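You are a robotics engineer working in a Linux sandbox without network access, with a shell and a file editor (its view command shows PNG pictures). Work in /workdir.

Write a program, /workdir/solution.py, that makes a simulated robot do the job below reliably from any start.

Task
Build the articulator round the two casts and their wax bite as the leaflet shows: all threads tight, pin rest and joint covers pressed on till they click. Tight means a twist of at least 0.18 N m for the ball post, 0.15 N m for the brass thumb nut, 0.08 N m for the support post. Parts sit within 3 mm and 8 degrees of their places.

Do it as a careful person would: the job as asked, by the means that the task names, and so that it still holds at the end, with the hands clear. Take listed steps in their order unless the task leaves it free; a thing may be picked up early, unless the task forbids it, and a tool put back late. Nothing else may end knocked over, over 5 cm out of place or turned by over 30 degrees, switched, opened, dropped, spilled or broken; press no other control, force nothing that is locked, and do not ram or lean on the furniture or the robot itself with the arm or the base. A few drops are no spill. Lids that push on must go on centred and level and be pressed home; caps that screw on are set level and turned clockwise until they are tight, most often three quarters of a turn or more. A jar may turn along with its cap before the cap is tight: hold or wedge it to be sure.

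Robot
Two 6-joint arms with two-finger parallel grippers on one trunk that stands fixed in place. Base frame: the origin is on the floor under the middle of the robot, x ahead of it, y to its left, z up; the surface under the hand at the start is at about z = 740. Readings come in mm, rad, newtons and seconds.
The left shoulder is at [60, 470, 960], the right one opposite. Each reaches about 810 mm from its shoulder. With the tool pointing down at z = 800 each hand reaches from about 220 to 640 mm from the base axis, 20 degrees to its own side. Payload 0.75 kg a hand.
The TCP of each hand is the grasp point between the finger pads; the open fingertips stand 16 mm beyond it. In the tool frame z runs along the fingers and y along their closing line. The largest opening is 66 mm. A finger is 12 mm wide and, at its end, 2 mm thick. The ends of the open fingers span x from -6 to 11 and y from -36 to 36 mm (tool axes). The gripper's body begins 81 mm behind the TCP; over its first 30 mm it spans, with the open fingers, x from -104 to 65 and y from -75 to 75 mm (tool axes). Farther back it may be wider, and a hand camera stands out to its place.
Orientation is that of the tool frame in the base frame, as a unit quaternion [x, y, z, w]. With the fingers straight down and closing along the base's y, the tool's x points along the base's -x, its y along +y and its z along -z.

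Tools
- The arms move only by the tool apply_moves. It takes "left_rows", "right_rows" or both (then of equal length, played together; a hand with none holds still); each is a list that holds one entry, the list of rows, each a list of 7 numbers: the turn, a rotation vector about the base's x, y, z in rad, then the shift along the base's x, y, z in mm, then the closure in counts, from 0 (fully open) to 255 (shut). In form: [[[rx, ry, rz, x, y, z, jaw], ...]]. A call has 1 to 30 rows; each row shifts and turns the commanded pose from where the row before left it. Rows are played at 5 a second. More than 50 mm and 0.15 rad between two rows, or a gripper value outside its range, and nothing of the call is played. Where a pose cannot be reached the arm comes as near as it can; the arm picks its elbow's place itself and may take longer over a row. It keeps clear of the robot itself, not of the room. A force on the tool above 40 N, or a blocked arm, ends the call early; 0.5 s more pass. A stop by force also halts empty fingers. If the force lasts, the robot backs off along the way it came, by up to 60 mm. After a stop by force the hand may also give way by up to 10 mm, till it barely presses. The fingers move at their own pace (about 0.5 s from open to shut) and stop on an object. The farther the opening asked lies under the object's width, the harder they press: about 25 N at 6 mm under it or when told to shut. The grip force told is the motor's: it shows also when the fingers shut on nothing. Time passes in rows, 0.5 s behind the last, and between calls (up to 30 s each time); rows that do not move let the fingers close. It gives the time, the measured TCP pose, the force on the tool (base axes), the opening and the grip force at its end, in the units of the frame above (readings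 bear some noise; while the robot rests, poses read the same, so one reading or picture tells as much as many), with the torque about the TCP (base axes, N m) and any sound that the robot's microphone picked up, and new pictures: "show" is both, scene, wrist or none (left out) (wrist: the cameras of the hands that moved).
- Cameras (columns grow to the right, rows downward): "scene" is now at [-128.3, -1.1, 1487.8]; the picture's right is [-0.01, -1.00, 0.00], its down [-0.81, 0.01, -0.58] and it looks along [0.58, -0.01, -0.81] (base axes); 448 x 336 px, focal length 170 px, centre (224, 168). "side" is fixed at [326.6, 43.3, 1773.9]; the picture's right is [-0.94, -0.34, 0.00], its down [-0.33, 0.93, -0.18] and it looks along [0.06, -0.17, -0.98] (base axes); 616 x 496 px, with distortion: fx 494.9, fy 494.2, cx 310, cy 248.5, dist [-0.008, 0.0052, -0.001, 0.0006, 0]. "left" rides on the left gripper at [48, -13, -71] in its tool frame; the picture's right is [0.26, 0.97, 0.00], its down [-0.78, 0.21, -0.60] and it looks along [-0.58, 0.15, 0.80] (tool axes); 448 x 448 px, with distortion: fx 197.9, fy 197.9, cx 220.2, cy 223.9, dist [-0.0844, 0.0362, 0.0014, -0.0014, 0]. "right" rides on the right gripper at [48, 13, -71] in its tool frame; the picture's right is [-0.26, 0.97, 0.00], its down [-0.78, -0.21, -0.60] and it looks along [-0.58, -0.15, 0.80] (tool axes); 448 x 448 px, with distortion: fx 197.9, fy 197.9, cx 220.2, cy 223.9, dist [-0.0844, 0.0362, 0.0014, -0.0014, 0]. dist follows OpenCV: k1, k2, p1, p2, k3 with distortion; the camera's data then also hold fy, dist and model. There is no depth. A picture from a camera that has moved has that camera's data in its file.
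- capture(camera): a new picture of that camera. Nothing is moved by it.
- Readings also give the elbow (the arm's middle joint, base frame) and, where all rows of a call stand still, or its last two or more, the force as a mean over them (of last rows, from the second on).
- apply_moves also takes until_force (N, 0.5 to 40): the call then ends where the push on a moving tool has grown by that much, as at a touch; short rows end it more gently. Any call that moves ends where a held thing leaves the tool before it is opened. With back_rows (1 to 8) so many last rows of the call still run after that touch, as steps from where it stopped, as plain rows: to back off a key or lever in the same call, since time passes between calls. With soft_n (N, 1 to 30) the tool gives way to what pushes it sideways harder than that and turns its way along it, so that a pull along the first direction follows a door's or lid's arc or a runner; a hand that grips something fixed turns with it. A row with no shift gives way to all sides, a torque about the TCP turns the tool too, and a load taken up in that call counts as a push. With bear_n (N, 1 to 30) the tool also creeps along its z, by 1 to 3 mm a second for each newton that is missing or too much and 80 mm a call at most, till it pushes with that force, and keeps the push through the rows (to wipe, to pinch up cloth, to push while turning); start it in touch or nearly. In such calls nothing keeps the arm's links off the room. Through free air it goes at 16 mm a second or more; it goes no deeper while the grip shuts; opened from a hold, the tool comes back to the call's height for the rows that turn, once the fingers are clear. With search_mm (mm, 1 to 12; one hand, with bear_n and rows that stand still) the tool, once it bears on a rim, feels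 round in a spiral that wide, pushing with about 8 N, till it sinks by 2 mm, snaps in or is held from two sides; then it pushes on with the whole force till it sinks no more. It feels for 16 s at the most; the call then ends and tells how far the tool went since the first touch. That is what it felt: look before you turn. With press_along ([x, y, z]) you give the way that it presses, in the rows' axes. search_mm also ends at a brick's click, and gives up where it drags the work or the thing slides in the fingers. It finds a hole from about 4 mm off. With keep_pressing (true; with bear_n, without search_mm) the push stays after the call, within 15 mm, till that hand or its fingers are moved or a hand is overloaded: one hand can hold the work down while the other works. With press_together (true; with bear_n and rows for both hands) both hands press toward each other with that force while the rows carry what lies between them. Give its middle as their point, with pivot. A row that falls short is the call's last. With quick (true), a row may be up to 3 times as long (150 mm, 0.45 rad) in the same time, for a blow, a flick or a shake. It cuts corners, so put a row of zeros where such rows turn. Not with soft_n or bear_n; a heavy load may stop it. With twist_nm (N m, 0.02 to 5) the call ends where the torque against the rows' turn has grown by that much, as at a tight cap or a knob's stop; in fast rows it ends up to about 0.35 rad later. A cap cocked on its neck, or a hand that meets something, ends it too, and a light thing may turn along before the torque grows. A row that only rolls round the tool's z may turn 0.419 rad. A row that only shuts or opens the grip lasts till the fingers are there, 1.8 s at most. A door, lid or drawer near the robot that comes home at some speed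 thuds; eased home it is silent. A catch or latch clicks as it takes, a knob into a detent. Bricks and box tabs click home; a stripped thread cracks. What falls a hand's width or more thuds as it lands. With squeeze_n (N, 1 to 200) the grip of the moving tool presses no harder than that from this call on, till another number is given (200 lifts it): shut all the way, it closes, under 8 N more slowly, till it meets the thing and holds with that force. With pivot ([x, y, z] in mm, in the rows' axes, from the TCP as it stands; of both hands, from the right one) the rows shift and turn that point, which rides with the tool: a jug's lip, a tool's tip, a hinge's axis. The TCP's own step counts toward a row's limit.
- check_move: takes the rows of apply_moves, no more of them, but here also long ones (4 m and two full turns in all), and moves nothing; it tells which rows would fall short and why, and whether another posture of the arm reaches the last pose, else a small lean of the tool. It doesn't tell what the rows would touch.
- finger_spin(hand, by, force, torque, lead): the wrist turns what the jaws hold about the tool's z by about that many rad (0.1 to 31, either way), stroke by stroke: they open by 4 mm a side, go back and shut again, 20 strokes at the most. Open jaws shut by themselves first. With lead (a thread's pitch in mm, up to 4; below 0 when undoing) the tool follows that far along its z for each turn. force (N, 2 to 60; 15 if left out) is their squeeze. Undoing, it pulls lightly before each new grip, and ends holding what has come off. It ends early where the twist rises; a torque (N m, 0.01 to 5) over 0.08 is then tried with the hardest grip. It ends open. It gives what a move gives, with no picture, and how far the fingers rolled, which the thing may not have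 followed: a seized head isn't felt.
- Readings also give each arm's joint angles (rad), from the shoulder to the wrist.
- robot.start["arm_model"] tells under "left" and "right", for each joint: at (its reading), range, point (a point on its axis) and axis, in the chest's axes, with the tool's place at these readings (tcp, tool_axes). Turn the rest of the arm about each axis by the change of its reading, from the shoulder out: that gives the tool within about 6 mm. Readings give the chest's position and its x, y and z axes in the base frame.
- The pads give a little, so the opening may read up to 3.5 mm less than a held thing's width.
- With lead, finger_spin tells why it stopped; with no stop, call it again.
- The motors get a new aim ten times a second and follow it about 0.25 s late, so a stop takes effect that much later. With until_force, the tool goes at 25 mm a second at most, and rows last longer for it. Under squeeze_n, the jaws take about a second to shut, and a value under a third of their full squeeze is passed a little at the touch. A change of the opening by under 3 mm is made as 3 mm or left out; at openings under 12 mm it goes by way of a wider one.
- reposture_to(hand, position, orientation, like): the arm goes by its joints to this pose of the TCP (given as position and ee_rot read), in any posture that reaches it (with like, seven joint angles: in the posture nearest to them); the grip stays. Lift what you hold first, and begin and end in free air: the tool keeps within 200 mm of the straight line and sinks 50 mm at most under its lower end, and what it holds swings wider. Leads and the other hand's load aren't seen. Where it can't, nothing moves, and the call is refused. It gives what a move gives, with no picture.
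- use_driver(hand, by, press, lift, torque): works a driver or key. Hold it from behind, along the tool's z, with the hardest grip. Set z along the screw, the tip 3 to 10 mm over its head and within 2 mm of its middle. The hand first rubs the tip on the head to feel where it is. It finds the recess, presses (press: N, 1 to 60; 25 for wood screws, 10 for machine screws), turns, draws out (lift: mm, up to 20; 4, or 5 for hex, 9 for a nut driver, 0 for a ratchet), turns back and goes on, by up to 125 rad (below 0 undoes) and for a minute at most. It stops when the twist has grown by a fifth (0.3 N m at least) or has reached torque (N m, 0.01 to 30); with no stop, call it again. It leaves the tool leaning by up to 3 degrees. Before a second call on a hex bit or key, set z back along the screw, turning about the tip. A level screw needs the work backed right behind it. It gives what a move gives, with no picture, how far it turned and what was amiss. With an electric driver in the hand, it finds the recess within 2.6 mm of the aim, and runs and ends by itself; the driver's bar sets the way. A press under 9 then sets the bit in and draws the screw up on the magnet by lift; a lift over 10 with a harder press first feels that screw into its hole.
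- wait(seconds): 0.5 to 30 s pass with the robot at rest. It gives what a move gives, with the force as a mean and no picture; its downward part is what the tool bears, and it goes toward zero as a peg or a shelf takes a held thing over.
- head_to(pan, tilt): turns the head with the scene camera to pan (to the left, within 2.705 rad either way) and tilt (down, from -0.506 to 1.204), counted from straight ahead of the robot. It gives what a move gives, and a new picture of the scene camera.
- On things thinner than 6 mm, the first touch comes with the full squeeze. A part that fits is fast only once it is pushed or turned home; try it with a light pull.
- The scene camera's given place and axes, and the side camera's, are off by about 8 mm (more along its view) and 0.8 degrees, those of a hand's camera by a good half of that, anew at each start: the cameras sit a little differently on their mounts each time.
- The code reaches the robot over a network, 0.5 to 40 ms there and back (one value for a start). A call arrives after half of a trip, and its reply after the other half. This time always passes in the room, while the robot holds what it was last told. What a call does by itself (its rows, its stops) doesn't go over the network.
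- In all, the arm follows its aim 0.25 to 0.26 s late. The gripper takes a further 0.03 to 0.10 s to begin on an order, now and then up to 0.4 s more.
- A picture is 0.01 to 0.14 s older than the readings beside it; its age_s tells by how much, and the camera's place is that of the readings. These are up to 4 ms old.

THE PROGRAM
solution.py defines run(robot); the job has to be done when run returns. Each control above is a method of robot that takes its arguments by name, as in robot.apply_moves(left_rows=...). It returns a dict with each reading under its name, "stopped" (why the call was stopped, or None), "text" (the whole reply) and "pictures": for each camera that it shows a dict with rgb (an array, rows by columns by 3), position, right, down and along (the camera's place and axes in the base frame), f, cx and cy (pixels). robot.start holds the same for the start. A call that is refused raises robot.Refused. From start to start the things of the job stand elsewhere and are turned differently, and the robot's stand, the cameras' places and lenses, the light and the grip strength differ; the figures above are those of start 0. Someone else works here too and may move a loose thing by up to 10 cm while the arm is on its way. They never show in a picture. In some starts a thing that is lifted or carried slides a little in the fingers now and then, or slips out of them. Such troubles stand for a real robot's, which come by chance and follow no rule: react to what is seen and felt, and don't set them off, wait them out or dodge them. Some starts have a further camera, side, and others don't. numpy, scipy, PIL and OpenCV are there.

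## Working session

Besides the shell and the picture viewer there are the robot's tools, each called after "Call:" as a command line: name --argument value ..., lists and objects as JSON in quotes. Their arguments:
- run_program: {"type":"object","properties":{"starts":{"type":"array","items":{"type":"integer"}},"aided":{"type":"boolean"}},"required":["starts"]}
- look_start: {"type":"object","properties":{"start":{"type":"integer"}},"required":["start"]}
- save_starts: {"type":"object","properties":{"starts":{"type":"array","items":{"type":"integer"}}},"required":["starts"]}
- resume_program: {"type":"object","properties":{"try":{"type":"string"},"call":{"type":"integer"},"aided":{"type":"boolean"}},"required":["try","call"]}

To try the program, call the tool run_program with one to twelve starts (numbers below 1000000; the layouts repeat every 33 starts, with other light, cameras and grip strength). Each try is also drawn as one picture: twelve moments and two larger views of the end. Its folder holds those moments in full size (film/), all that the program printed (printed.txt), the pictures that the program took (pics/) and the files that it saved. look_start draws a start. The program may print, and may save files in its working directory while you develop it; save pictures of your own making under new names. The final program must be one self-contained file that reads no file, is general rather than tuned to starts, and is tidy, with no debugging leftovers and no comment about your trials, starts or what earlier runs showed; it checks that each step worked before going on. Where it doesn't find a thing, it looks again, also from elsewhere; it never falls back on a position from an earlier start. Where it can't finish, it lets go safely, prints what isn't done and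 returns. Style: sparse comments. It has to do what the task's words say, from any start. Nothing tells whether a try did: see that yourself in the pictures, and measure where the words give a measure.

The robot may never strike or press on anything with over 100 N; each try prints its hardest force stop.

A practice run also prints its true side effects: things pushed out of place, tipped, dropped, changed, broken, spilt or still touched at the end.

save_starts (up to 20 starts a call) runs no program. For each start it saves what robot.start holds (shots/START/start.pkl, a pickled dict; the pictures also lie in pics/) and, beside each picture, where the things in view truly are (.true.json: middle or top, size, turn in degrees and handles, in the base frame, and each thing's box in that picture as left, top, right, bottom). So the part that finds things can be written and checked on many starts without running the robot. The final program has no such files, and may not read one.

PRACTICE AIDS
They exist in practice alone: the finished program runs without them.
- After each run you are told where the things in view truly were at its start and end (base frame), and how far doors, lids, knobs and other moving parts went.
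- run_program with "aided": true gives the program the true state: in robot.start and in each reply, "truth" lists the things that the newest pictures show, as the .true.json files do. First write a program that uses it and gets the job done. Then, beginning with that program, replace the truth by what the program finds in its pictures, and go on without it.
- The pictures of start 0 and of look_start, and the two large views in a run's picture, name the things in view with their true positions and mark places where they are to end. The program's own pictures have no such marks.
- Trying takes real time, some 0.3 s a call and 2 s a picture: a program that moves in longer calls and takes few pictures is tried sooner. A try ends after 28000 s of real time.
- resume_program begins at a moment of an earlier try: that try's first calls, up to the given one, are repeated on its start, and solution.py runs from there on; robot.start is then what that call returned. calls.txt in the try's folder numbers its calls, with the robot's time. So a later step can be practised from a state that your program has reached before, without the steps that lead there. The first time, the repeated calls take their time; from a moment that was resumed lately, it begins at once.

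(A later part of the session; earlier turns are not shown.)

```bash
cd /workdir; mkdir -p v; python3 - <<'E'
import json,glob,collections,pickle,cv2,numpy as np
for s in range(20,33):
    th={}
    for f in glob.glob(f'shots/{s}/pics/*.true.json'):
        for t in json.load(open(f))['things']:
            th[(t['name'],tuple(t['centre']))]=t
    d=pickle.load(open(f'shots/{s}/start.pkl','rb'))
    print(s,list(d['pictures']),d['left_position'],d['right_position'],d['chest position'])
    print('   ', '; '.join(f"{k[0]} {int(k[1][0])},{int(k[1][1])},{int(k[1][2])} y{int(t['yaw'])}" for k,t in sorted(th.items())))
d=pickle.load(open(f'shots/1/start.pkl','rb'))
print({k:(v if k!='rgb' else v.shape) for k,v in d['pictures']['side'].items()})
im=d['pictures']['side']['rgb']
cv2.imwrite('v/a.png',cv2.resize(im[20:400,30:500,::-1],None,fx=3,fy=3,interpolation=cv2.INTER_CUBIC))
E
```

```text
20 ['scene', 'right', 'left', 'side'] [289.8, -9.9, 994.8] [296.3, -417.6, 1025.4] [0.1, -0.1, 960.0]
    articulator base 517,-197,794 y-85; ball post 347,-91,758 y-56; ball post 352,-148,758 y-90; cross bar 429,15,746 y-61; green mounting plate 323,-411,747 y-90; guide pin 579,186,812 y-90; lower cast 475,-415,752 y-90; pillar 476,185,781 y-90; pillar 528,185,781 y-90; pin rest 315,-246,748 y-89; plaster block 491,-531,751 y-99; plaster block 560,-334,751 y-89; red mounting plate 629,-448,756 y-73; upper arm 582,40,751 y-83; upper cast 463,-338,754 y-95; wax bite 389,-331,745 y-94
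21 ['scene', 'right', 'left', 'side'] [354.0, 23.9, 994.9] [371.5, -367.3, 1043.2] [-0.2, -0.1, 960.0]
    articulator base 515,-151,794 y-61; ball post 326,-89,758 y-83; ball post 376,-59,758 y-94; cross bar 396,59,746 y-74; green mounting plate 380,-415,747 y-90; guide pin 579,186,812 y-90; lower cast 455,-396,752 y-101; pillar 476,185,781 y-90; pillar 528,185,781 y-90; pin rest 342,-236,748 y-96; plaster block 494,-531,751 y-65; plaster block 558,-324,751 y-89; red mounting plate 592,-418,756 y-96; upper arm 547,63,751 y-98; upper cast 451,-301,754 y-92; wax bite 354,-308,745 y-106
22 ['scene', 'right', 'left', 'side'] [394.8, 470.3, 1035.6] [306.7, -415.0, 1076.8] [-0.1, -0.0, 959.9]
    articulator base 504,-157,794 y-85; ball post 373,-99,758 y-75; ball post 380,-164,758 y-56; cross bar 409,25,746 y-114; green mounting plate 333,-439,747 y-100; guide pin 579,186,812 y-90; lower cast 486,-418,752 y-97; pillar 476,185,781 y-90; pillar 528,185,781 y-90; pin rest 320,-222,748 y-100; plaster block 477,-503,751 y-73; plaster block 565,-330,751 y-104; red mounting plate 582,-427,756 y-70; upper arm 563,53,751 y-88; upper cast 460,-328,754 y-94; wax bite 357,-316,745 y-112
23 ['scene', 'right', 'left', 'side'] [289.8, -0.6, 996.0] [351.6, -455.0, 1072.4] [-0.1, 0.1, 959.9]
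    articulator base 536,-185,794 y-93; ball post 350,-66,758 y-101; ball post 438,-77,758 y-93; cross bar 368,39,746 y-116; green mounting plate 354,-403,747 y-82; guide pin 579,186,812 y-90; lower cast 472,-425,752 y-82; pillar 476,185,781 y-90; pillar 528,185,781 y-90; pin rest 380,-243,748 y-125; plaster block 502,-560,751 y-112; plaster block 570,-322,751 y-94; red mounting plate 631,-423,756 y-109; upper arm 593,26,751 y-83; upper cast 465,-335,754 y-77; wax bite 383,-316,745 y-77
24 ['scene', 'right', 'left', 'side'] [353.8, 5.8, 995.5] [335.2, -451.5, 1089.2] [-0.1, 0.2, 960.1]
    articulator base 485,-186,794 y-91; ball post 334,-83,758 y-75; ball post 394,-80,758 y-94; cross bar 379,57,746 y-117; green mounting plate 325,-396,747 y-91; guide pin 579,186,812 y-90; lower cast 495,-433,752 y-95; pillar 476,185,781 y-90; pillar 528,185,781 y-90; pin rest 326,-179,748 y-102; plaster block 511,-541,751 y-80; plaster block 566,-324,751 y-77; red mounting plate 615,-415,756 y-92; upper arm 557,2,751 y-103; upper cast 459,-335,754 y-93; wax bite 374,-318,745 y-81
25 ['scene', 'right', 'left', 'side'] [290.1, 13.1, 1050.7] [359.9, -433.8, 1022.9] [0.0, -0.1, 960.1]
    articulator base 490,-185,794 y-90; ball post 337,-85,758 y-62; ball post 408,-28,758 y-102; cross bar 357,89,746 y-65; green mounting plate 412,-395,747 y-95; guide pin 579,186,812 y-90; lower cast 496,-420,752 y-98; pillar 476,185,781 y-90; pillar 528,185,781 y-90; pin rest 350,-220,748 y-100; plaster block 487,-514,751 y-72; plaster block 577,-334,751 y-91; red mounting plate 615,-436,756 y-97; upper arm 523,-21,751 y-93; upper cast 485,-313,754 y-67; wax bite 354,-290,745 y-81
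26 ['scene', 'right', 'left', 'side'] [288.7, -23.7, 995.2] [308.0, -329.7, 1102.6] [0.2, 0.2, 959.9]
    articulator base 583,-137,794 y-75; ball post 393,-171,758 y-85; ball post 404,-55,758 y-103; cross bar 356,74,746 y-102; green mounting plate 341,-434,747 y-70; guide pin 579,186,812 y-90; lower cast 485,-408,752 y-95; pillar 476,185,781 y-90; pillar 528,185,781 y-90; pin rest 448,-156,748 y-85; plaster block 492,-493,751 y-98; plaster block 572,-324,751 y-99; red mounting plate 579,-424,756 y-98; upper arm 521,43,751 y-87; upper cast 472,-330,754 y-83; wax bite 353,-248,745 y-127
27 ['scene', 'right', 'left', 'side'] [289.3, -14.0, 995.8] [350.6, -365.6, 1102.6] [-0.1, -0.1, 960.1]
    articulator base 508,-169,794 y-113; ball post 336,-109,758 y-57; ball post 344,-42,758 y-91; cross bar 421,52,746 y-110; green mounting plate 417,-446,747 y-62; guide pin 579,186,812 y-90; lower cast 498,-434,752 y-92; pillar 476,185,781 y-90; pillar 528,185,781 y-90; pin rest 328,-247,748 y-90; plaster block 498,-516,751 y-93; plaster block 570,-327,751 y-72; red mounting plate 605,-445,756 y-101; upper arm 586,49,751 y-86; upper cast 467,-331,754 y-92; wax bite 340,-318,745 y-101
28 ['scene', 'right', 'left', 'side'] [289.0, -32.5, 998.8] [390.8, -438.8, 1061.9] [0.0, 0.0, 960.1]
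    articulator base 520,-157,794 y-96; ball post 314,-159,758 y-89; ball post 346,-96,758 y-70; cross bar 342,67,746 y-112; green mounting plate 363,-455,747 y-108; guide pin 579,186,812 y-90; lower cast 477,-425,752 y-75; pillar 476,185,781 y-90; pillar 528,185,781 y-90; pin rest 385,-232,748 y-102; plaster block 506,-515,751 y-111; plaster block 582,-336,751 y-97; red mounting plate 628,-444,756 y-123; upper arm 515,39,751 y-58; upper cast 487,-330,754 y-82; wax bite 347,-338,745 y-126
29 ['scene', 'right', 'left', 'side'] [288.7, -29.4, 995.3] [312.6, -430.4, 1026.8] [0.0, 0.0, 959.9]
    articulator base 500,-150,794 y-81; ball post 317,-88,758 y-99; ball post 373,-109,758 y-63; cross bar 368,50,746 y-78; green mounting plate 352,-420,747 y-100; guide pin 579,186,812 y-90; lower cast 492,-427,752 y-78; pillar 476,185,781 y-90; pillar 528,185,781 y-90; pin rest 327,-175,748 y-99; plaster block 511,-536,751 y-96; plaster block 570,-320,751 y-90; red mounting plate 609,-444,756 y-80; upper arm 543,63,751 y-80; upper cast 498,-294,754 y-86; wax bite 390,-287,745 y-60
30 ['scene', 'right', 'left', 'side'] [288.8, -24.6, 995.4] [394.6, -407.3, 1043.0] [-0.1, -0.0, 960.0]
    articulator base 474,-128,794 y-93; ball post 316,-171,758 y-98; ball post 325,-93,758 y-82; cross bar 356,40,746 y-83; green mounting plate 358,-435,747 y-104; guide pin 579,186,812 y-90; lower cast 473,-424,752 y-106; pillar 476,185,781 y-90; pillar 528,185,781 y-90; pin rest 331,-248,748 y-92; plaster block 456,-551,751 y-83; plaster block 566,-303,751 y-80; red mounting plate 573,-427,756 y-87; upper arm 500,47,751 y-94; upper cast 482,-280,754 y-103; wax bite 407,-326,745 y-90
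31 ['scene', 'right', 'left', 'side'] [288.7, -25.8, 995.5] [380.5, -425.6, 1125.6] [0.2, -0.1, 960.1]
    articulator base 530,-123,794 y-94; ball post 319,-151,758 y-75; ball post 339,-98,758 y-91; cross bar 362,52,746 y-93; green mounting plate 363,-403,747 y-76; guide pin 579,186,812 y-90; lower cast 470,-409,752 y-88; pillar 476,185,781 y-90; pillar 528,185,781 y-90; pin rest 380,-189,748 y-65; plaster block 460,-518,751 y-121; plaster block 580,-253,751 y-95; red mounting plate 558,-379,756 y-94; upper arm 503,74,751 y-98; upper cast 473,-286,754 y-65; wax bite 337,-292,745 y-88
32 ['scene', 'right', 'left', 'side'] [395.3, 470.3, 1040.0] [348.6, -481.5, 1044.4] [0.1, 0.1, 960.1]
    articulator base 497,-160,794 y-84; ball post 333,-102,758 y-107; ball post 363,-154,758 y-58; cross bar 379,45,746 y-115; green mounting plate 378,-446,747 y-91; guide pin 579,186,812 y-90; lower cast 451,-396,752 y-90; pillar 476,185,781 y-90; pillar 528,185,781 y-90; pin rest 354,-242,748 y-62; plaster block 455,-542,751 y-114; plaster block 556,-313,751 y-103; red mounting plate 569,-397,756 y-87; upper arm 562,16,751 y-91; upper cast 460,-300,754 y-105; wax bite 382,-337,745 y-97
{'position': array([ 194.3,   10.2, 1792. ]), 'right': array([-0.5571, -0.8304,  0.    ]), 'down': array([-0.7886,  0.5291, -0.3132]), 'along': array([ 0.2601, -0.1745, -0.9497]), 'f': 478.9, 'cx': 310.0, 'cy': 248.5, 'fy': 478.2, 'dist': array([-0.008 ,  0.0052, -0.001 ,  0.0006,  0.    ]), 'model': 'radial', 'age_s': 0.123, 'rgb': (496, 616, 3)}
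```

View /workdir/v/a.png

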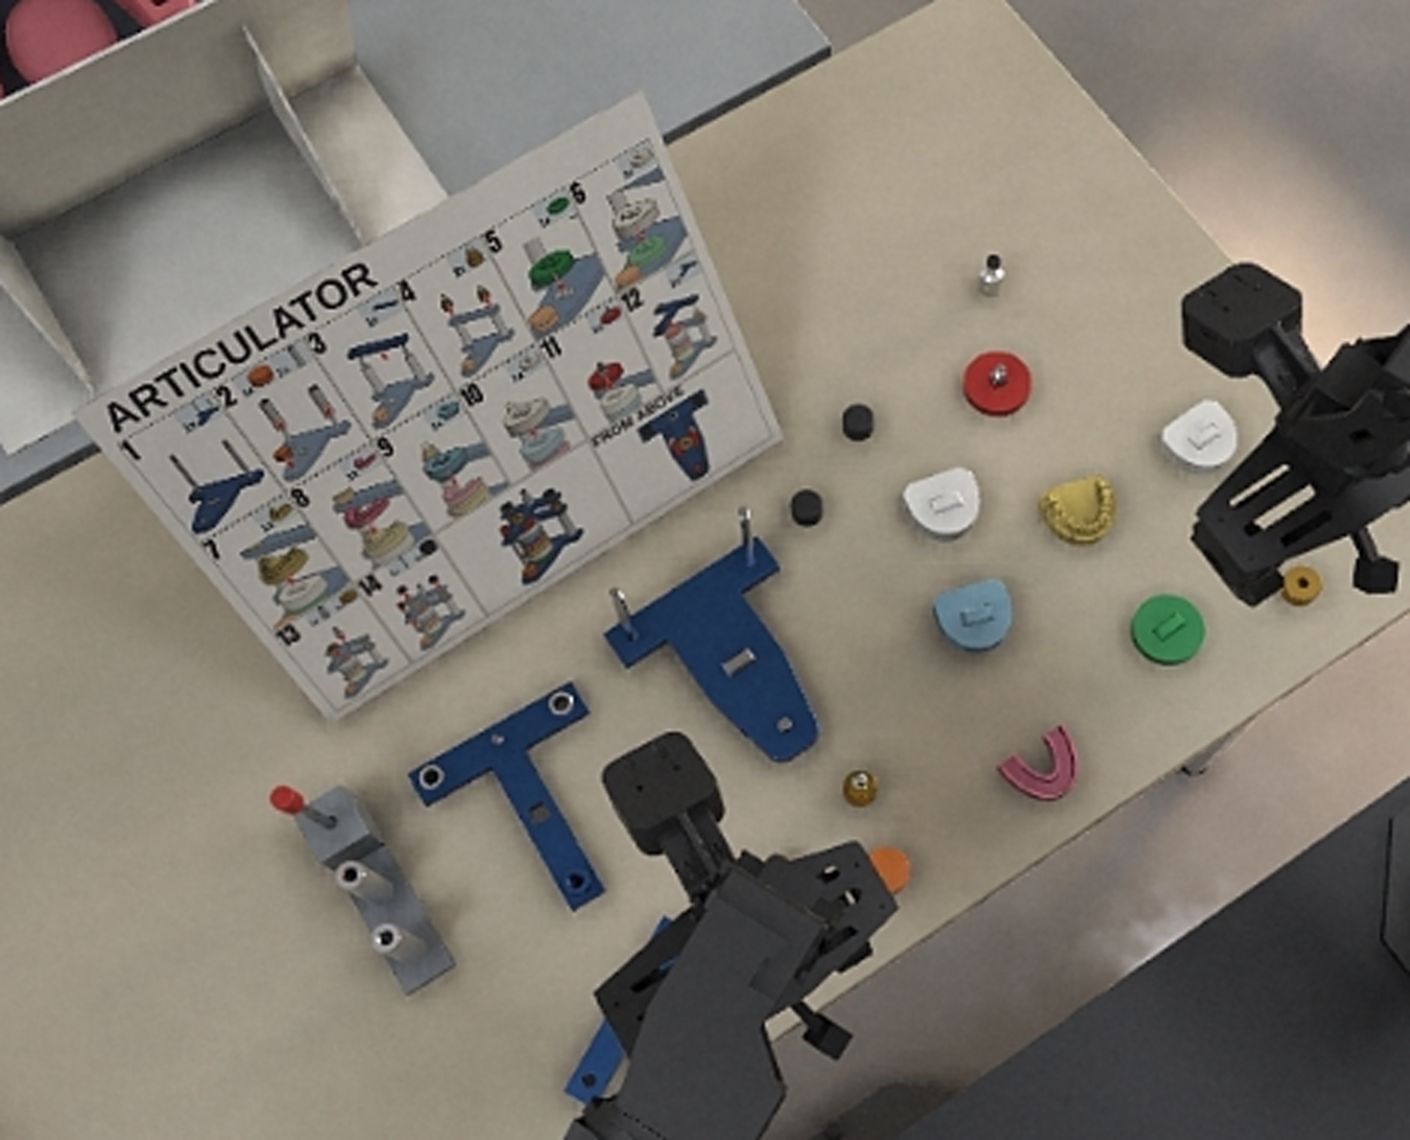

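```bash
cd /workdir; cat > geo.py <<'E'
import numpy as np, cv2
def ray(c,u,v):
    K=np.array([[c['f'],0,c['cx']],[0,c.get('fy',c['f']),c['cy']],[0,0,1.]])
    d=np.array(c.get('dist',np.zeros(5)),float)
    x,y=cv2.undistortPoints(np.array([[[u,v]]],float),K,d)[0,0]
    return np.array(c['right'])*x+np.array(c['down'])*y+np.array(c['along'])
def onz(c,u,v,z):
    r=ray(c,u,v);p=np.array(c['position']);return p+r*(z-p[2])/r[2]
def tri(obs):
    A=np.zeros((3,3));b=np.zeros(3)
    for c,u,v in obs:
        r=ray(c,u,v);r/=np.linalg.norm(r);M=np.eye(3)-np.outer(r,r);A+=M;b+=M@np.array(c['position'])
    return np.linalg.solve(A,b)
E
python3 - <<'E'
import pickle,cv2
from geo import *
d=pickle.load(open(f'shots/1/start.pkl','rb'))
c=d['pictures']['side']
for u,v in [(335,720),(780,440),(990,285),(857,425),(806,510),(1302,585),(1000,0),(1410,620),(690,1080)]:
    print(onz(c,30+u/3,20+v/3,740))
for z in (900,950,1000):
  for u,v in [(75,405),(640,92)]:
    print(onz(c,30+u/3,20+v/3,z))
ims=[]
for s in range(0,12):
    d=pickle.load(open(f'shots/{s}/start.pkl','rb'))
    ims.append(d['pictures']['scene']['rgb'][...,::-1])
cv2.imwrite('v/a.png',np.vstack([np.hstack(ims[i:i+4]) for i in range(0,12,4)]))
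E
```

```text
[674.6982883  153.78894864 740.        ]
[ 685.3605412  -260.19697833  740.        ]
[ 709.19989566 -488.55464463  740.        ]
[ 661.68321489 -320.13028279  740.        ]
[ 621.08108779 -243.22708118  740.        ]
[ 348.63732552 -532.44322017  740.        ]
[ 950.30573613 -673.22289041  740.        ]
[ 278.53354622 -583.76133188  740.        ]
[297.02204376  69.19357005 740.        ]
[908.98511679 176.18794777 900.        ]
[ 916.60825488 -291.810149    900.        ]
[868.92429186 166.88369061 950.        ]
[ 876.120124   -274.88132899  950.        ]
[ 828.86346693  157.57943345 1000.        ]
[ 835.63199313 -257.95250898 1000.        ]
```

View /workdir/v/a.png

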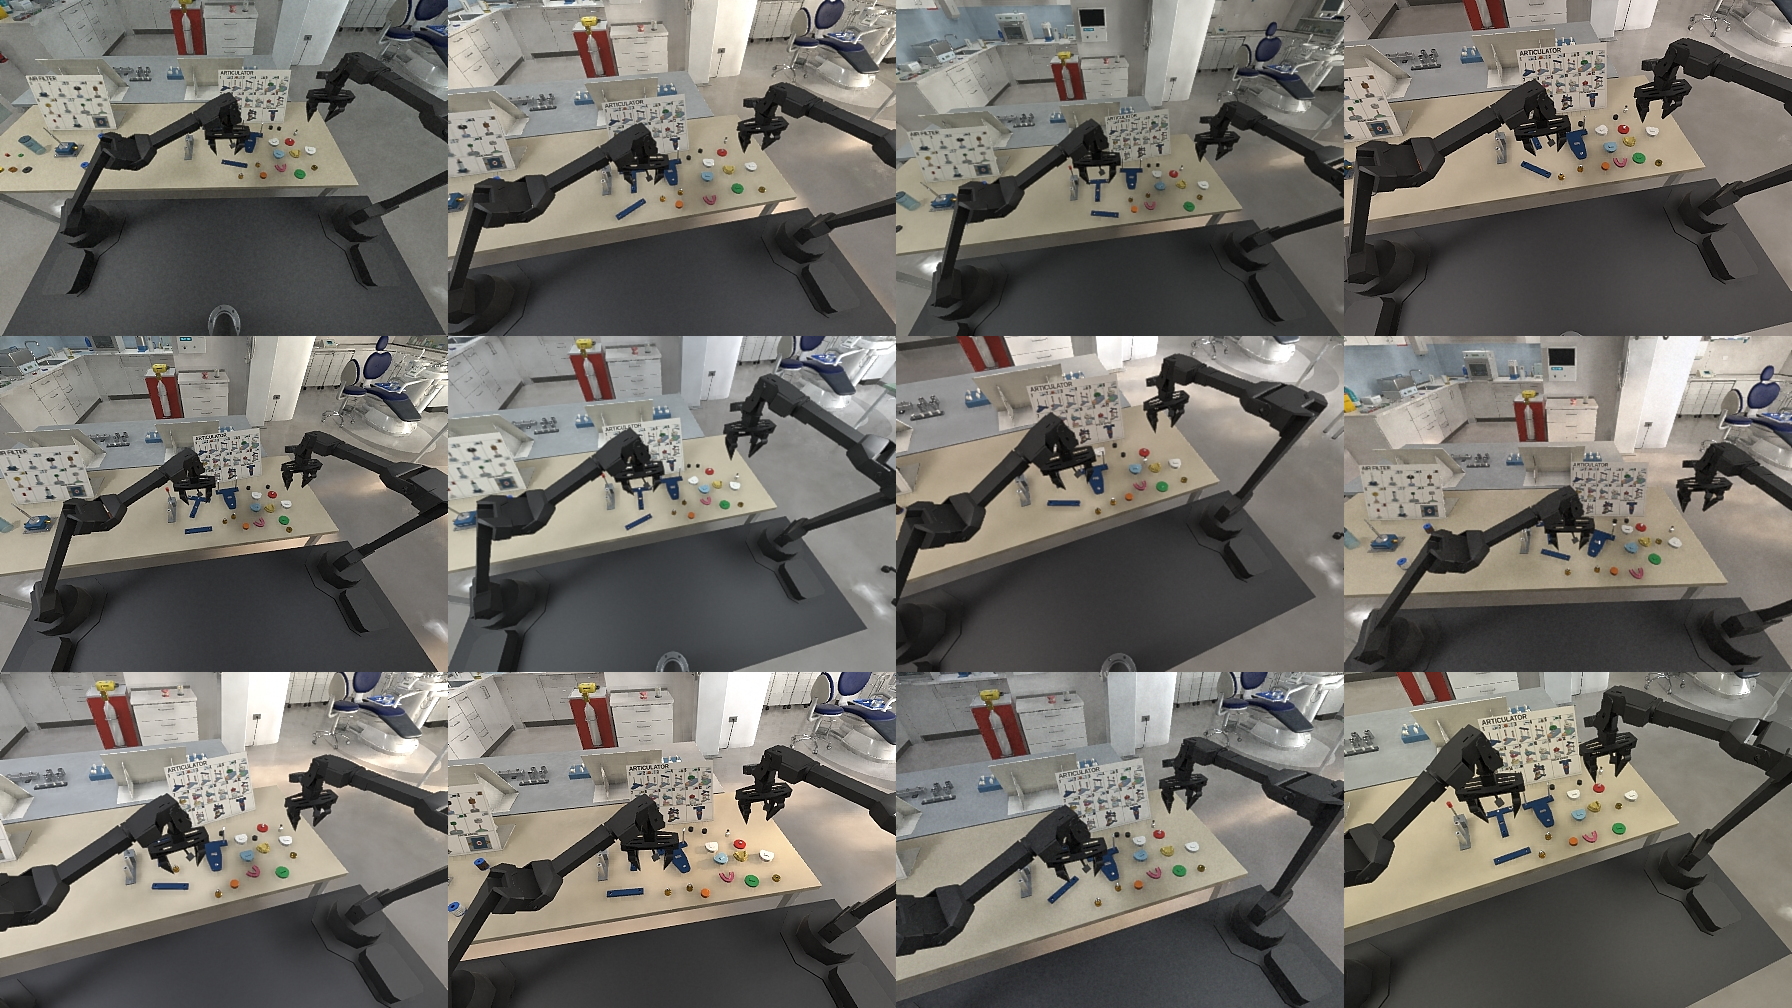

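```bash
cd /workdir; cat > base0.py <<'E'
import numpy as np, cv2, pickle
from scipy.spatial.transform import Rotation as Rot
def down(yaw=0.,pitch=0.):
    return (Rot.from_euler('z',yaw,degrees=True)*Rot.from_euler('y',-pitch,degrees=True)*Rot.from_quat([0,1,0,0]))
class Arm:
    def __init__(s,robot,h):
        s.r=robot;s.h=h;s.last=robot.start
        s.p=np.array(robot.start[h+'_position'],float);s.R=Rot.from_quat(robot.start[h+'_ee_rot']);s.jaw=0
    def go(s,p=None,R=None,jaw=None,step=40,**kw):
        p=s.p if p is None else np.array(p,float);R=s.R if R is None else R
        if jaw is not None:s.jaw=jaw
        d=p-s.p;rv=(R*s.R.inv()).as_rotvec()
        n=int(max(1,np.ceil(np.linalg.norm(d)/step),np.ceil(np.linalg.norm(rv)/.13)))
        row=[*(rv/n),*(d/n),s.jaw];row=[float(x) for x in row]
        while n>0:
            k=min(n,30);n-=k
            o=s.r.apply_moves(**{s.h+'_rows':[[row]*k]},**kw)
        s.p=p;s.R=R;s.last=o
        m=np.array(o[s.h+'_position']);Rm=Rot.from_quat(o[s.h+'_ee_rot'])
        print(s.h,'t',o['time'],'cmd',p.round(1),'err',(m-p).round(1),np.degrees((Rm*R.inv()).as_rotvec()).round(1),o['stopped'],o[s.h+'_ft_force'],o[s.h+'_gripper_width'])
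        return o
N=[0]
def snap(robot,cam,tag=''):
    o=robot.capture(camera=cam)
    pickle.dump(o,open(f'cap{N[0]:03d}{tag}.pkl','wb'));N[0]+=1
    return o
E
cat base0.py > solution.py; cat >> solution.py <<'E'
def run(robot):
    L=Arm(robot,'left');R=Arm(robot,'right')
    print(robot.start['truth'])
    L.go([350,300,1000],down(0))
    o=snap(robot,'side');print(o['text']);print(o.keys())
    for z,x in ((1000,690),(930,660),(860,625)):
        for y in (-220,-140,-70):
            R.go([x,y,z],down(25,50))
            snap(robot,'right')
    R.go([500,-70,1000]);R.go([400,-400,1000],down(0))
    for z,x in ((1000,690),(930,660),(860,625)):
        for y in (110,40,-30):
            L.go([x,y,z+(25 if z<900 else 0)],down(-25,50))
            snap(robot,'left')
    L.go([500,0,1000])
E
```

```text
(no output)
```

Call:
run_program --starts '[1]' --aided true

```text
start 1: the program ran to its end; ended at 31 s after 41 calls; force stops 0; side effects: none; picture: runs/004_start1/film.png
truly, at the start (base frame, mm): articulator base middle [528.0, -129.0, 794.0], turned -88.0 degrees; pillar middle [528.0, 185.0, 781.0], turned -90.0 degrees; pillar middle [476.0, 185.0, 781.0], turned -90.0 degrees; cross bar middle [354.0, 77.0, 746.0], turned -62.0 degrees; green mounting plate middle [371.0, -423.0, 747.0], turned -87.0 degrees; plaster block middle [552.0, -337.0, 751.0], turned -104.0 degrees; lower cast middle [488.0, -426.0, 752.0], turned -106.0 degrees; wax bite middle [332.0, -277.0, 745.0], turned -91.0 degrees; upper cast middle [458.0, -300.0, 754.0], turned -107.0 degrees; plaster block middle [484.0, -545.0, 751.0], turned -87.0 degrees; red mounting plate middle [621.0, -439.0, 756.0], turned -99.0 degrees; upper arm middle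 [516.0, 58.0, 751.0], turned -92.0 degrees; guide pin middle [579.0, 186.0, 812.0], turned -90.0 degrees; ball post middle [378.0, -66.0, 758.0], turned -112.0 degrees; ball post middle [398.0, -152.0, 758.0], turned -118.0 degrees; pin rest middle [335.0, -133.0, 748.0], turned -111.0 degrees
truly, at the end (base frame, mm): articulator base middle [529.0, -136.0, 794.0], turned -81.0 degrees; pillar middle [528.0, 185.0, 781.0], turned -90.0 degrees; pillar middle [476.0, 185.0, 781.0], turned -90.0 degrees; cross bar middle [354.0, 77.0, 746.0], turned -62.0 degrees; green mounting plate middle [371.0, -423.0, 747.0], turned -87.0 degrees; plaster block middle [552.0, -337.0, 751.0], turned -104.0 degrees; lower cast middle [488.0, -426.0, 752.0], turned -106.0 degrees; wax bite middle [332.0, -277.0, 745.0], turned -91.0 degrees; upper cast middle [458.0, -300.0, 754.0], turned -107.0 degrees; plaster block middle [484.0, -545.0, 751.0], turned -87.0 degrees; red mounting plate middle [621.0, -439.0, 756.0], turned -99.0 degrees; upper arm middle [516.0, 58.0, 751.0], turned -92.0 degrees; guide pin middle [581.0, 187.0, 812.0], turned -96.0 degrees; ball post middle [378.0, -66.0, 758.0], turned -112.0 degrees; ball post middle [398.0, -152.0, 758.0], turned -118.0 degrees; pin rest middle [335.0, -133.0, 748.0], turned -111.0 degrees
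: [740.0, 776.0]}, {'name': 'pin rest', 'centre': [335.0, -133.0, 748.0], 'size': [34.0, 34.0, 16.0], 'yaw': -111.0, 'tilt': 0, 'foot_top_z': [740.0, 756.0]}]
left t 2.1 cmd [ 350.  300. 1000.] err [ 0.5 -4.9  0.9] [0.  1.1 0. ] None [8.2, -4.8, 1.9] 66.0
taken
dict_keys(['stopped', 'text', 'taken', 'truth', 'pictures'])
right t 4.9 cmd [ 690. -220. 1000.] err [ -5.3  -0.4 -11.1] [-0.5  1.5  0.4] None [-11.8, -4.1, -1.4] 66.0
right t 5.8 cmd [ 690. -140. 1000.] err [ -1.   -1.4 -11.3] [-0.1  0.7  0.4] None [-14.6, -7.0, -4.4] 66.0
right t 6.8 cmd [ 690.  -70. 1000.] err [  2.1 -24.2  -9.8] [-0.2  0.4  0.3] None [-3.0, -2.6, -0.2] 66.0
right t 8.6 cmd [ 660. -220.  930.] err [ -3.2 -21.4 -28.1] [-0.7  2.2  0.5] None [11.4, 3.8, -1.9] 66.0
right t 9.5 cmd [ 660. -140.  930.] err [ -2.9 -26.8 -11. ] [0.1 0.7 0.2] None [-10.8, -5.2, -0.9] 66.0
right t 10.4 cmd [660. -70. 930.] err [ -3.  -27.7  -9.7] [-0.3  0.6  0.3] None [-11.2, -6.3, -0.4] 66.0
right t 12.3 cmd [ 625. -220.  860.] err [-6.8 -7.8 -6.4] [0.1 0.6 1.6] None [1.6, 5.7, 1.9] 66.0
right t 13.7 cmd [ 625. -140.  860.] err [ -4.6 -28.4  -7.7] [ 1.2  1.2 -0.7] None [-7.4, -5.1, 2.6] 66.0
right t 14.7 cmd [625. -70. 860.] err [ -5.6 -28.9  -9.6] [-0.2  0.6  0.2] None [-6.6, -6.2, 2.8] 66.0
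right t 16.2 cmd [ 500.  -70. 1000.] err [  3.3 -22.6 -20.4] [-1.   0.9  0.1] None [5.8, 6.1, -1.4] 66.0
right t 18.6 cmd [ 400. -400. 1000.] err [ -4.9 -22.5 -10.6] [-0.1  1.   0.1] None [0.0, 0.3, -3.5] 66.0
left t 21.1 cmd [ 690.  110. 1000.] err [-3.1 -2.3 -0.4] [-0.4  1.3 -1.1] None [-15.4, 8.7, -3.8] 66.0
left t 21.8 cmd [ 690.   40. 1000.] err [ 0.1 57.2  0.2] [-0.4  0.9 -1. ] None [-7.8, 5.8, 0.0] 66.0
left t 22.5 cmd [ 690.  -30. 1000.] err [ -1.  125.    0.2] [-0.6  0.7 -1.1] None [-1.2, 2.6, 0.8] 66.0
left t 24.1 cmd [660. 110. 930.] err [ -2.1 122.3 -20.6] [ 0.1  2.6 -1.4] None [12.1, -4.1, -2.7] 66.0
left t 25.0 cmd [660.  40. 930.] err [ -4.9 128.2   0.5] [-0.6  0.9 -0.9] None [-11.2, 5.8, 0.1] 66.0
left t 25.9 cmd [660. -30. 930.] err [ -4.4 128.4   0. ] [-0.5  0.9 -1.1] None [-12.4, 8.3, -0.7] 66.0
left t 27.4 cmd [625. 110. 885.] err [-11.  108.6 -14.1] [-1.1  2.6 -2.2] None [9.9, -11.5, -5.4] 66.0
left t 28.3 cmd [625.  40. 885.] err [ -5.7 130.    3.1] [-0.8  0.8 -0.8] None [-9.2, 5.0, 0.0] 66.0
left t 29.2 cmd [625. -30. 885.] err [ -5.4 130.4   2.5] [-0.5  0.7 -1.1] None [-9.2, 7.1, 1.9] 66.0
left t 30.7 cmd [ 500.    0. 1000.] err [  1.4 125.3 -10.6] [ 0.3  1.4 -1. ] None [7.7, -6.1, -1.5] 66.0
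```

```bash
cd /workdir; ls runs/004_start1 runs/004_start1/pics; cat runs/004_start1/calls.txt | cut -c1-300 | head; python3 - <<'E'
import pickle,cv2,glob,numpy as np
fs=sorted(glob.glob('runs/004_start1/**/cap*.pkl',recursive=True))
print(fs)
ims=[pickle.load(open(f,'rb'))['pictures'] for f in fs[1:]]
ims=[list(p.values())[0]['rgb'][::-1,::-1,::-1] for p in ims]
cv2.imwrite('v/a.png',np.vstack([np.hstack(ims[i:i+3]) for i in range(0,9,3)]))
cv2.imwrite('v/b.png',np.vstack([np.hstack(ims[i:i+3]) for i in range(9,18,3)]))
E
```

```text
runs/004_start1:
calls.txt
cap000.pkl
cap001.pkl
cap002.pkl
cap003.pkl
cap004.pkl
cap005.pkl
cap006.pkl
cap007.pkl
cap008.pkl
cap009.pkl
cap010.pkl
cap011.pkl
cap012.pkl
cap013.pkl
cap014.pkl
cap015.pkl
cap016.pkl
cap017.pkl
cap018.pkl
film
film.png
pics
printed.txt
solution.py

runs/004_start1/pics:
000_left.json
000_left.png
000_right.json
000_right.png
000_scene.json
000_scene.png
000_side.json
000_side.png
002_side.json
002_side.png
004_right.json
004_right.png
007_right.json
007_right.png
009_right.json
009_right.png
011_right.json
011_right.png
013_right.json
013_right.png
015_right.json
015_right.png
018_right.json
018_right.png
020_right.json
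020_right.png
022_right.json
022_right.png
027_left.json
027_left.png
029_left.json
029_left.png
031_left.json
031_left.png
034_left.json
034_left.png
036_left.json
036_left.png
038_left.json
038_left.png
040_left.json
040_left.png
042_left.json
042_left.png
045_left.json
045_left.png
1 2.1 s apply_moves
2 2.1 s capture
3 4.9 s apply_moves
4 4.9 s capture
5 5.8 s apply_moves
6 5.8 s capture
7 6.8 s apply_moves
8 6.8 s capture
9 8.6 s apply_moves
10 8.6 s capture
['runs/004_start1/cap000.pkl', 'runs/004_start1/cap001.pkl', 'runs/004_start1/cap002.pkl', 'runs/004_start1/cap003.pkl', 'runs/004_start1/cap004.pkl', 'runs/004_start1/cap005.pkl', 'runs/004_start1/cap006.pkl', 'runs/004_start1/cap007.pkl', 'runs/004_start1/cap008.pkl', 'runs/004_start1/cap009.pkl', 'runs/004_start1/cap010.pkl', 'runs/004_start1/cap011.pkl', 'runs/004_start1/cap012.pkl', 'runs/004_start1/cap013.pkl', 'runs/004_start1/cap014.pkl', 'runs/004_start1/cap015.pkl', 'runs/004_start1/cap016.pkl', 'runs/004_start1/cap017.pkl', 'runs/004_start1/cap018.pkl']
```

View /workdir/v/a.png

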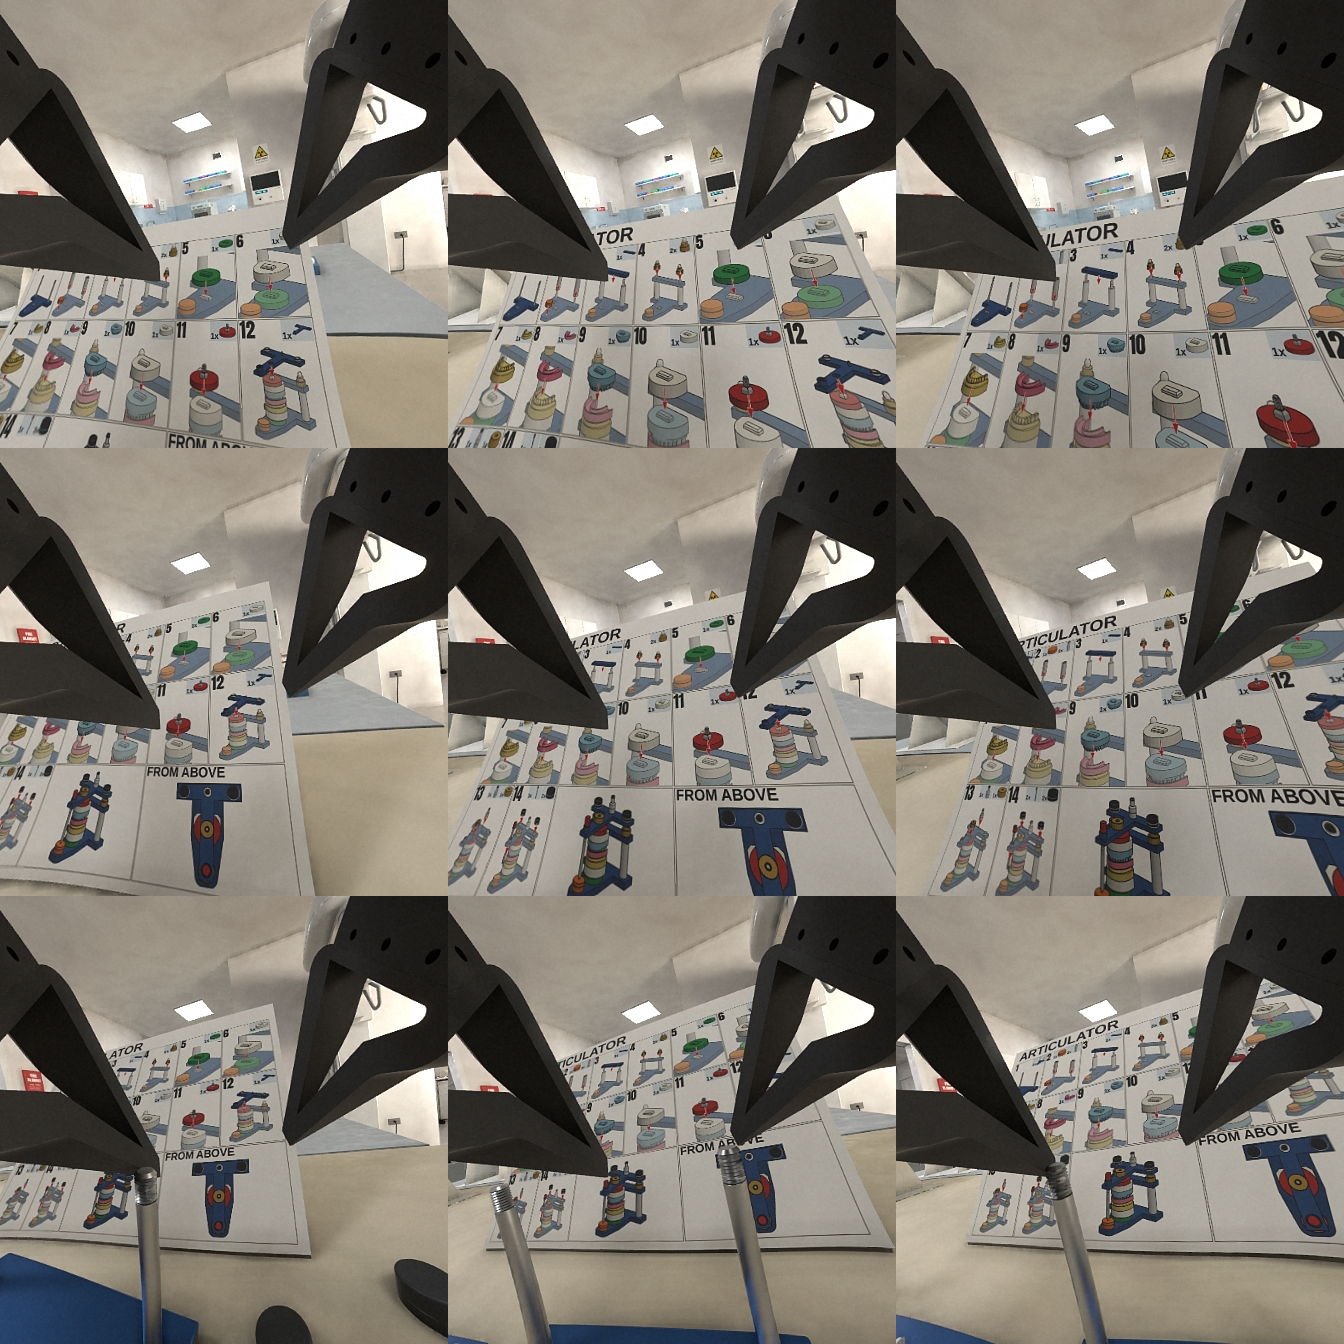

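```bash
cd /workdir; python3 - <<'E'
import pickle,cv2,glob,numpy as np
fs=sorted(glob.glob('runs/004_start1/**/cap*.pkl',recursive=True))
ims=[pickle.load(open(f,'rb'))['pictures'] for f in fs[1:]]
ims=[list(p.values())[0]['rgb'][::-1,::-1,::-1] for p in ims]
z=lambda a:cv2.resize(a,None,fx=3.5,fy=3.5,interpolation=cv2.INTER_CUBIC)
cv2.imwrite('v/a.png',np.vstack([z(ims[2][220:]),z(ims[5][240:])]))
E
```

```text
(no output)
```

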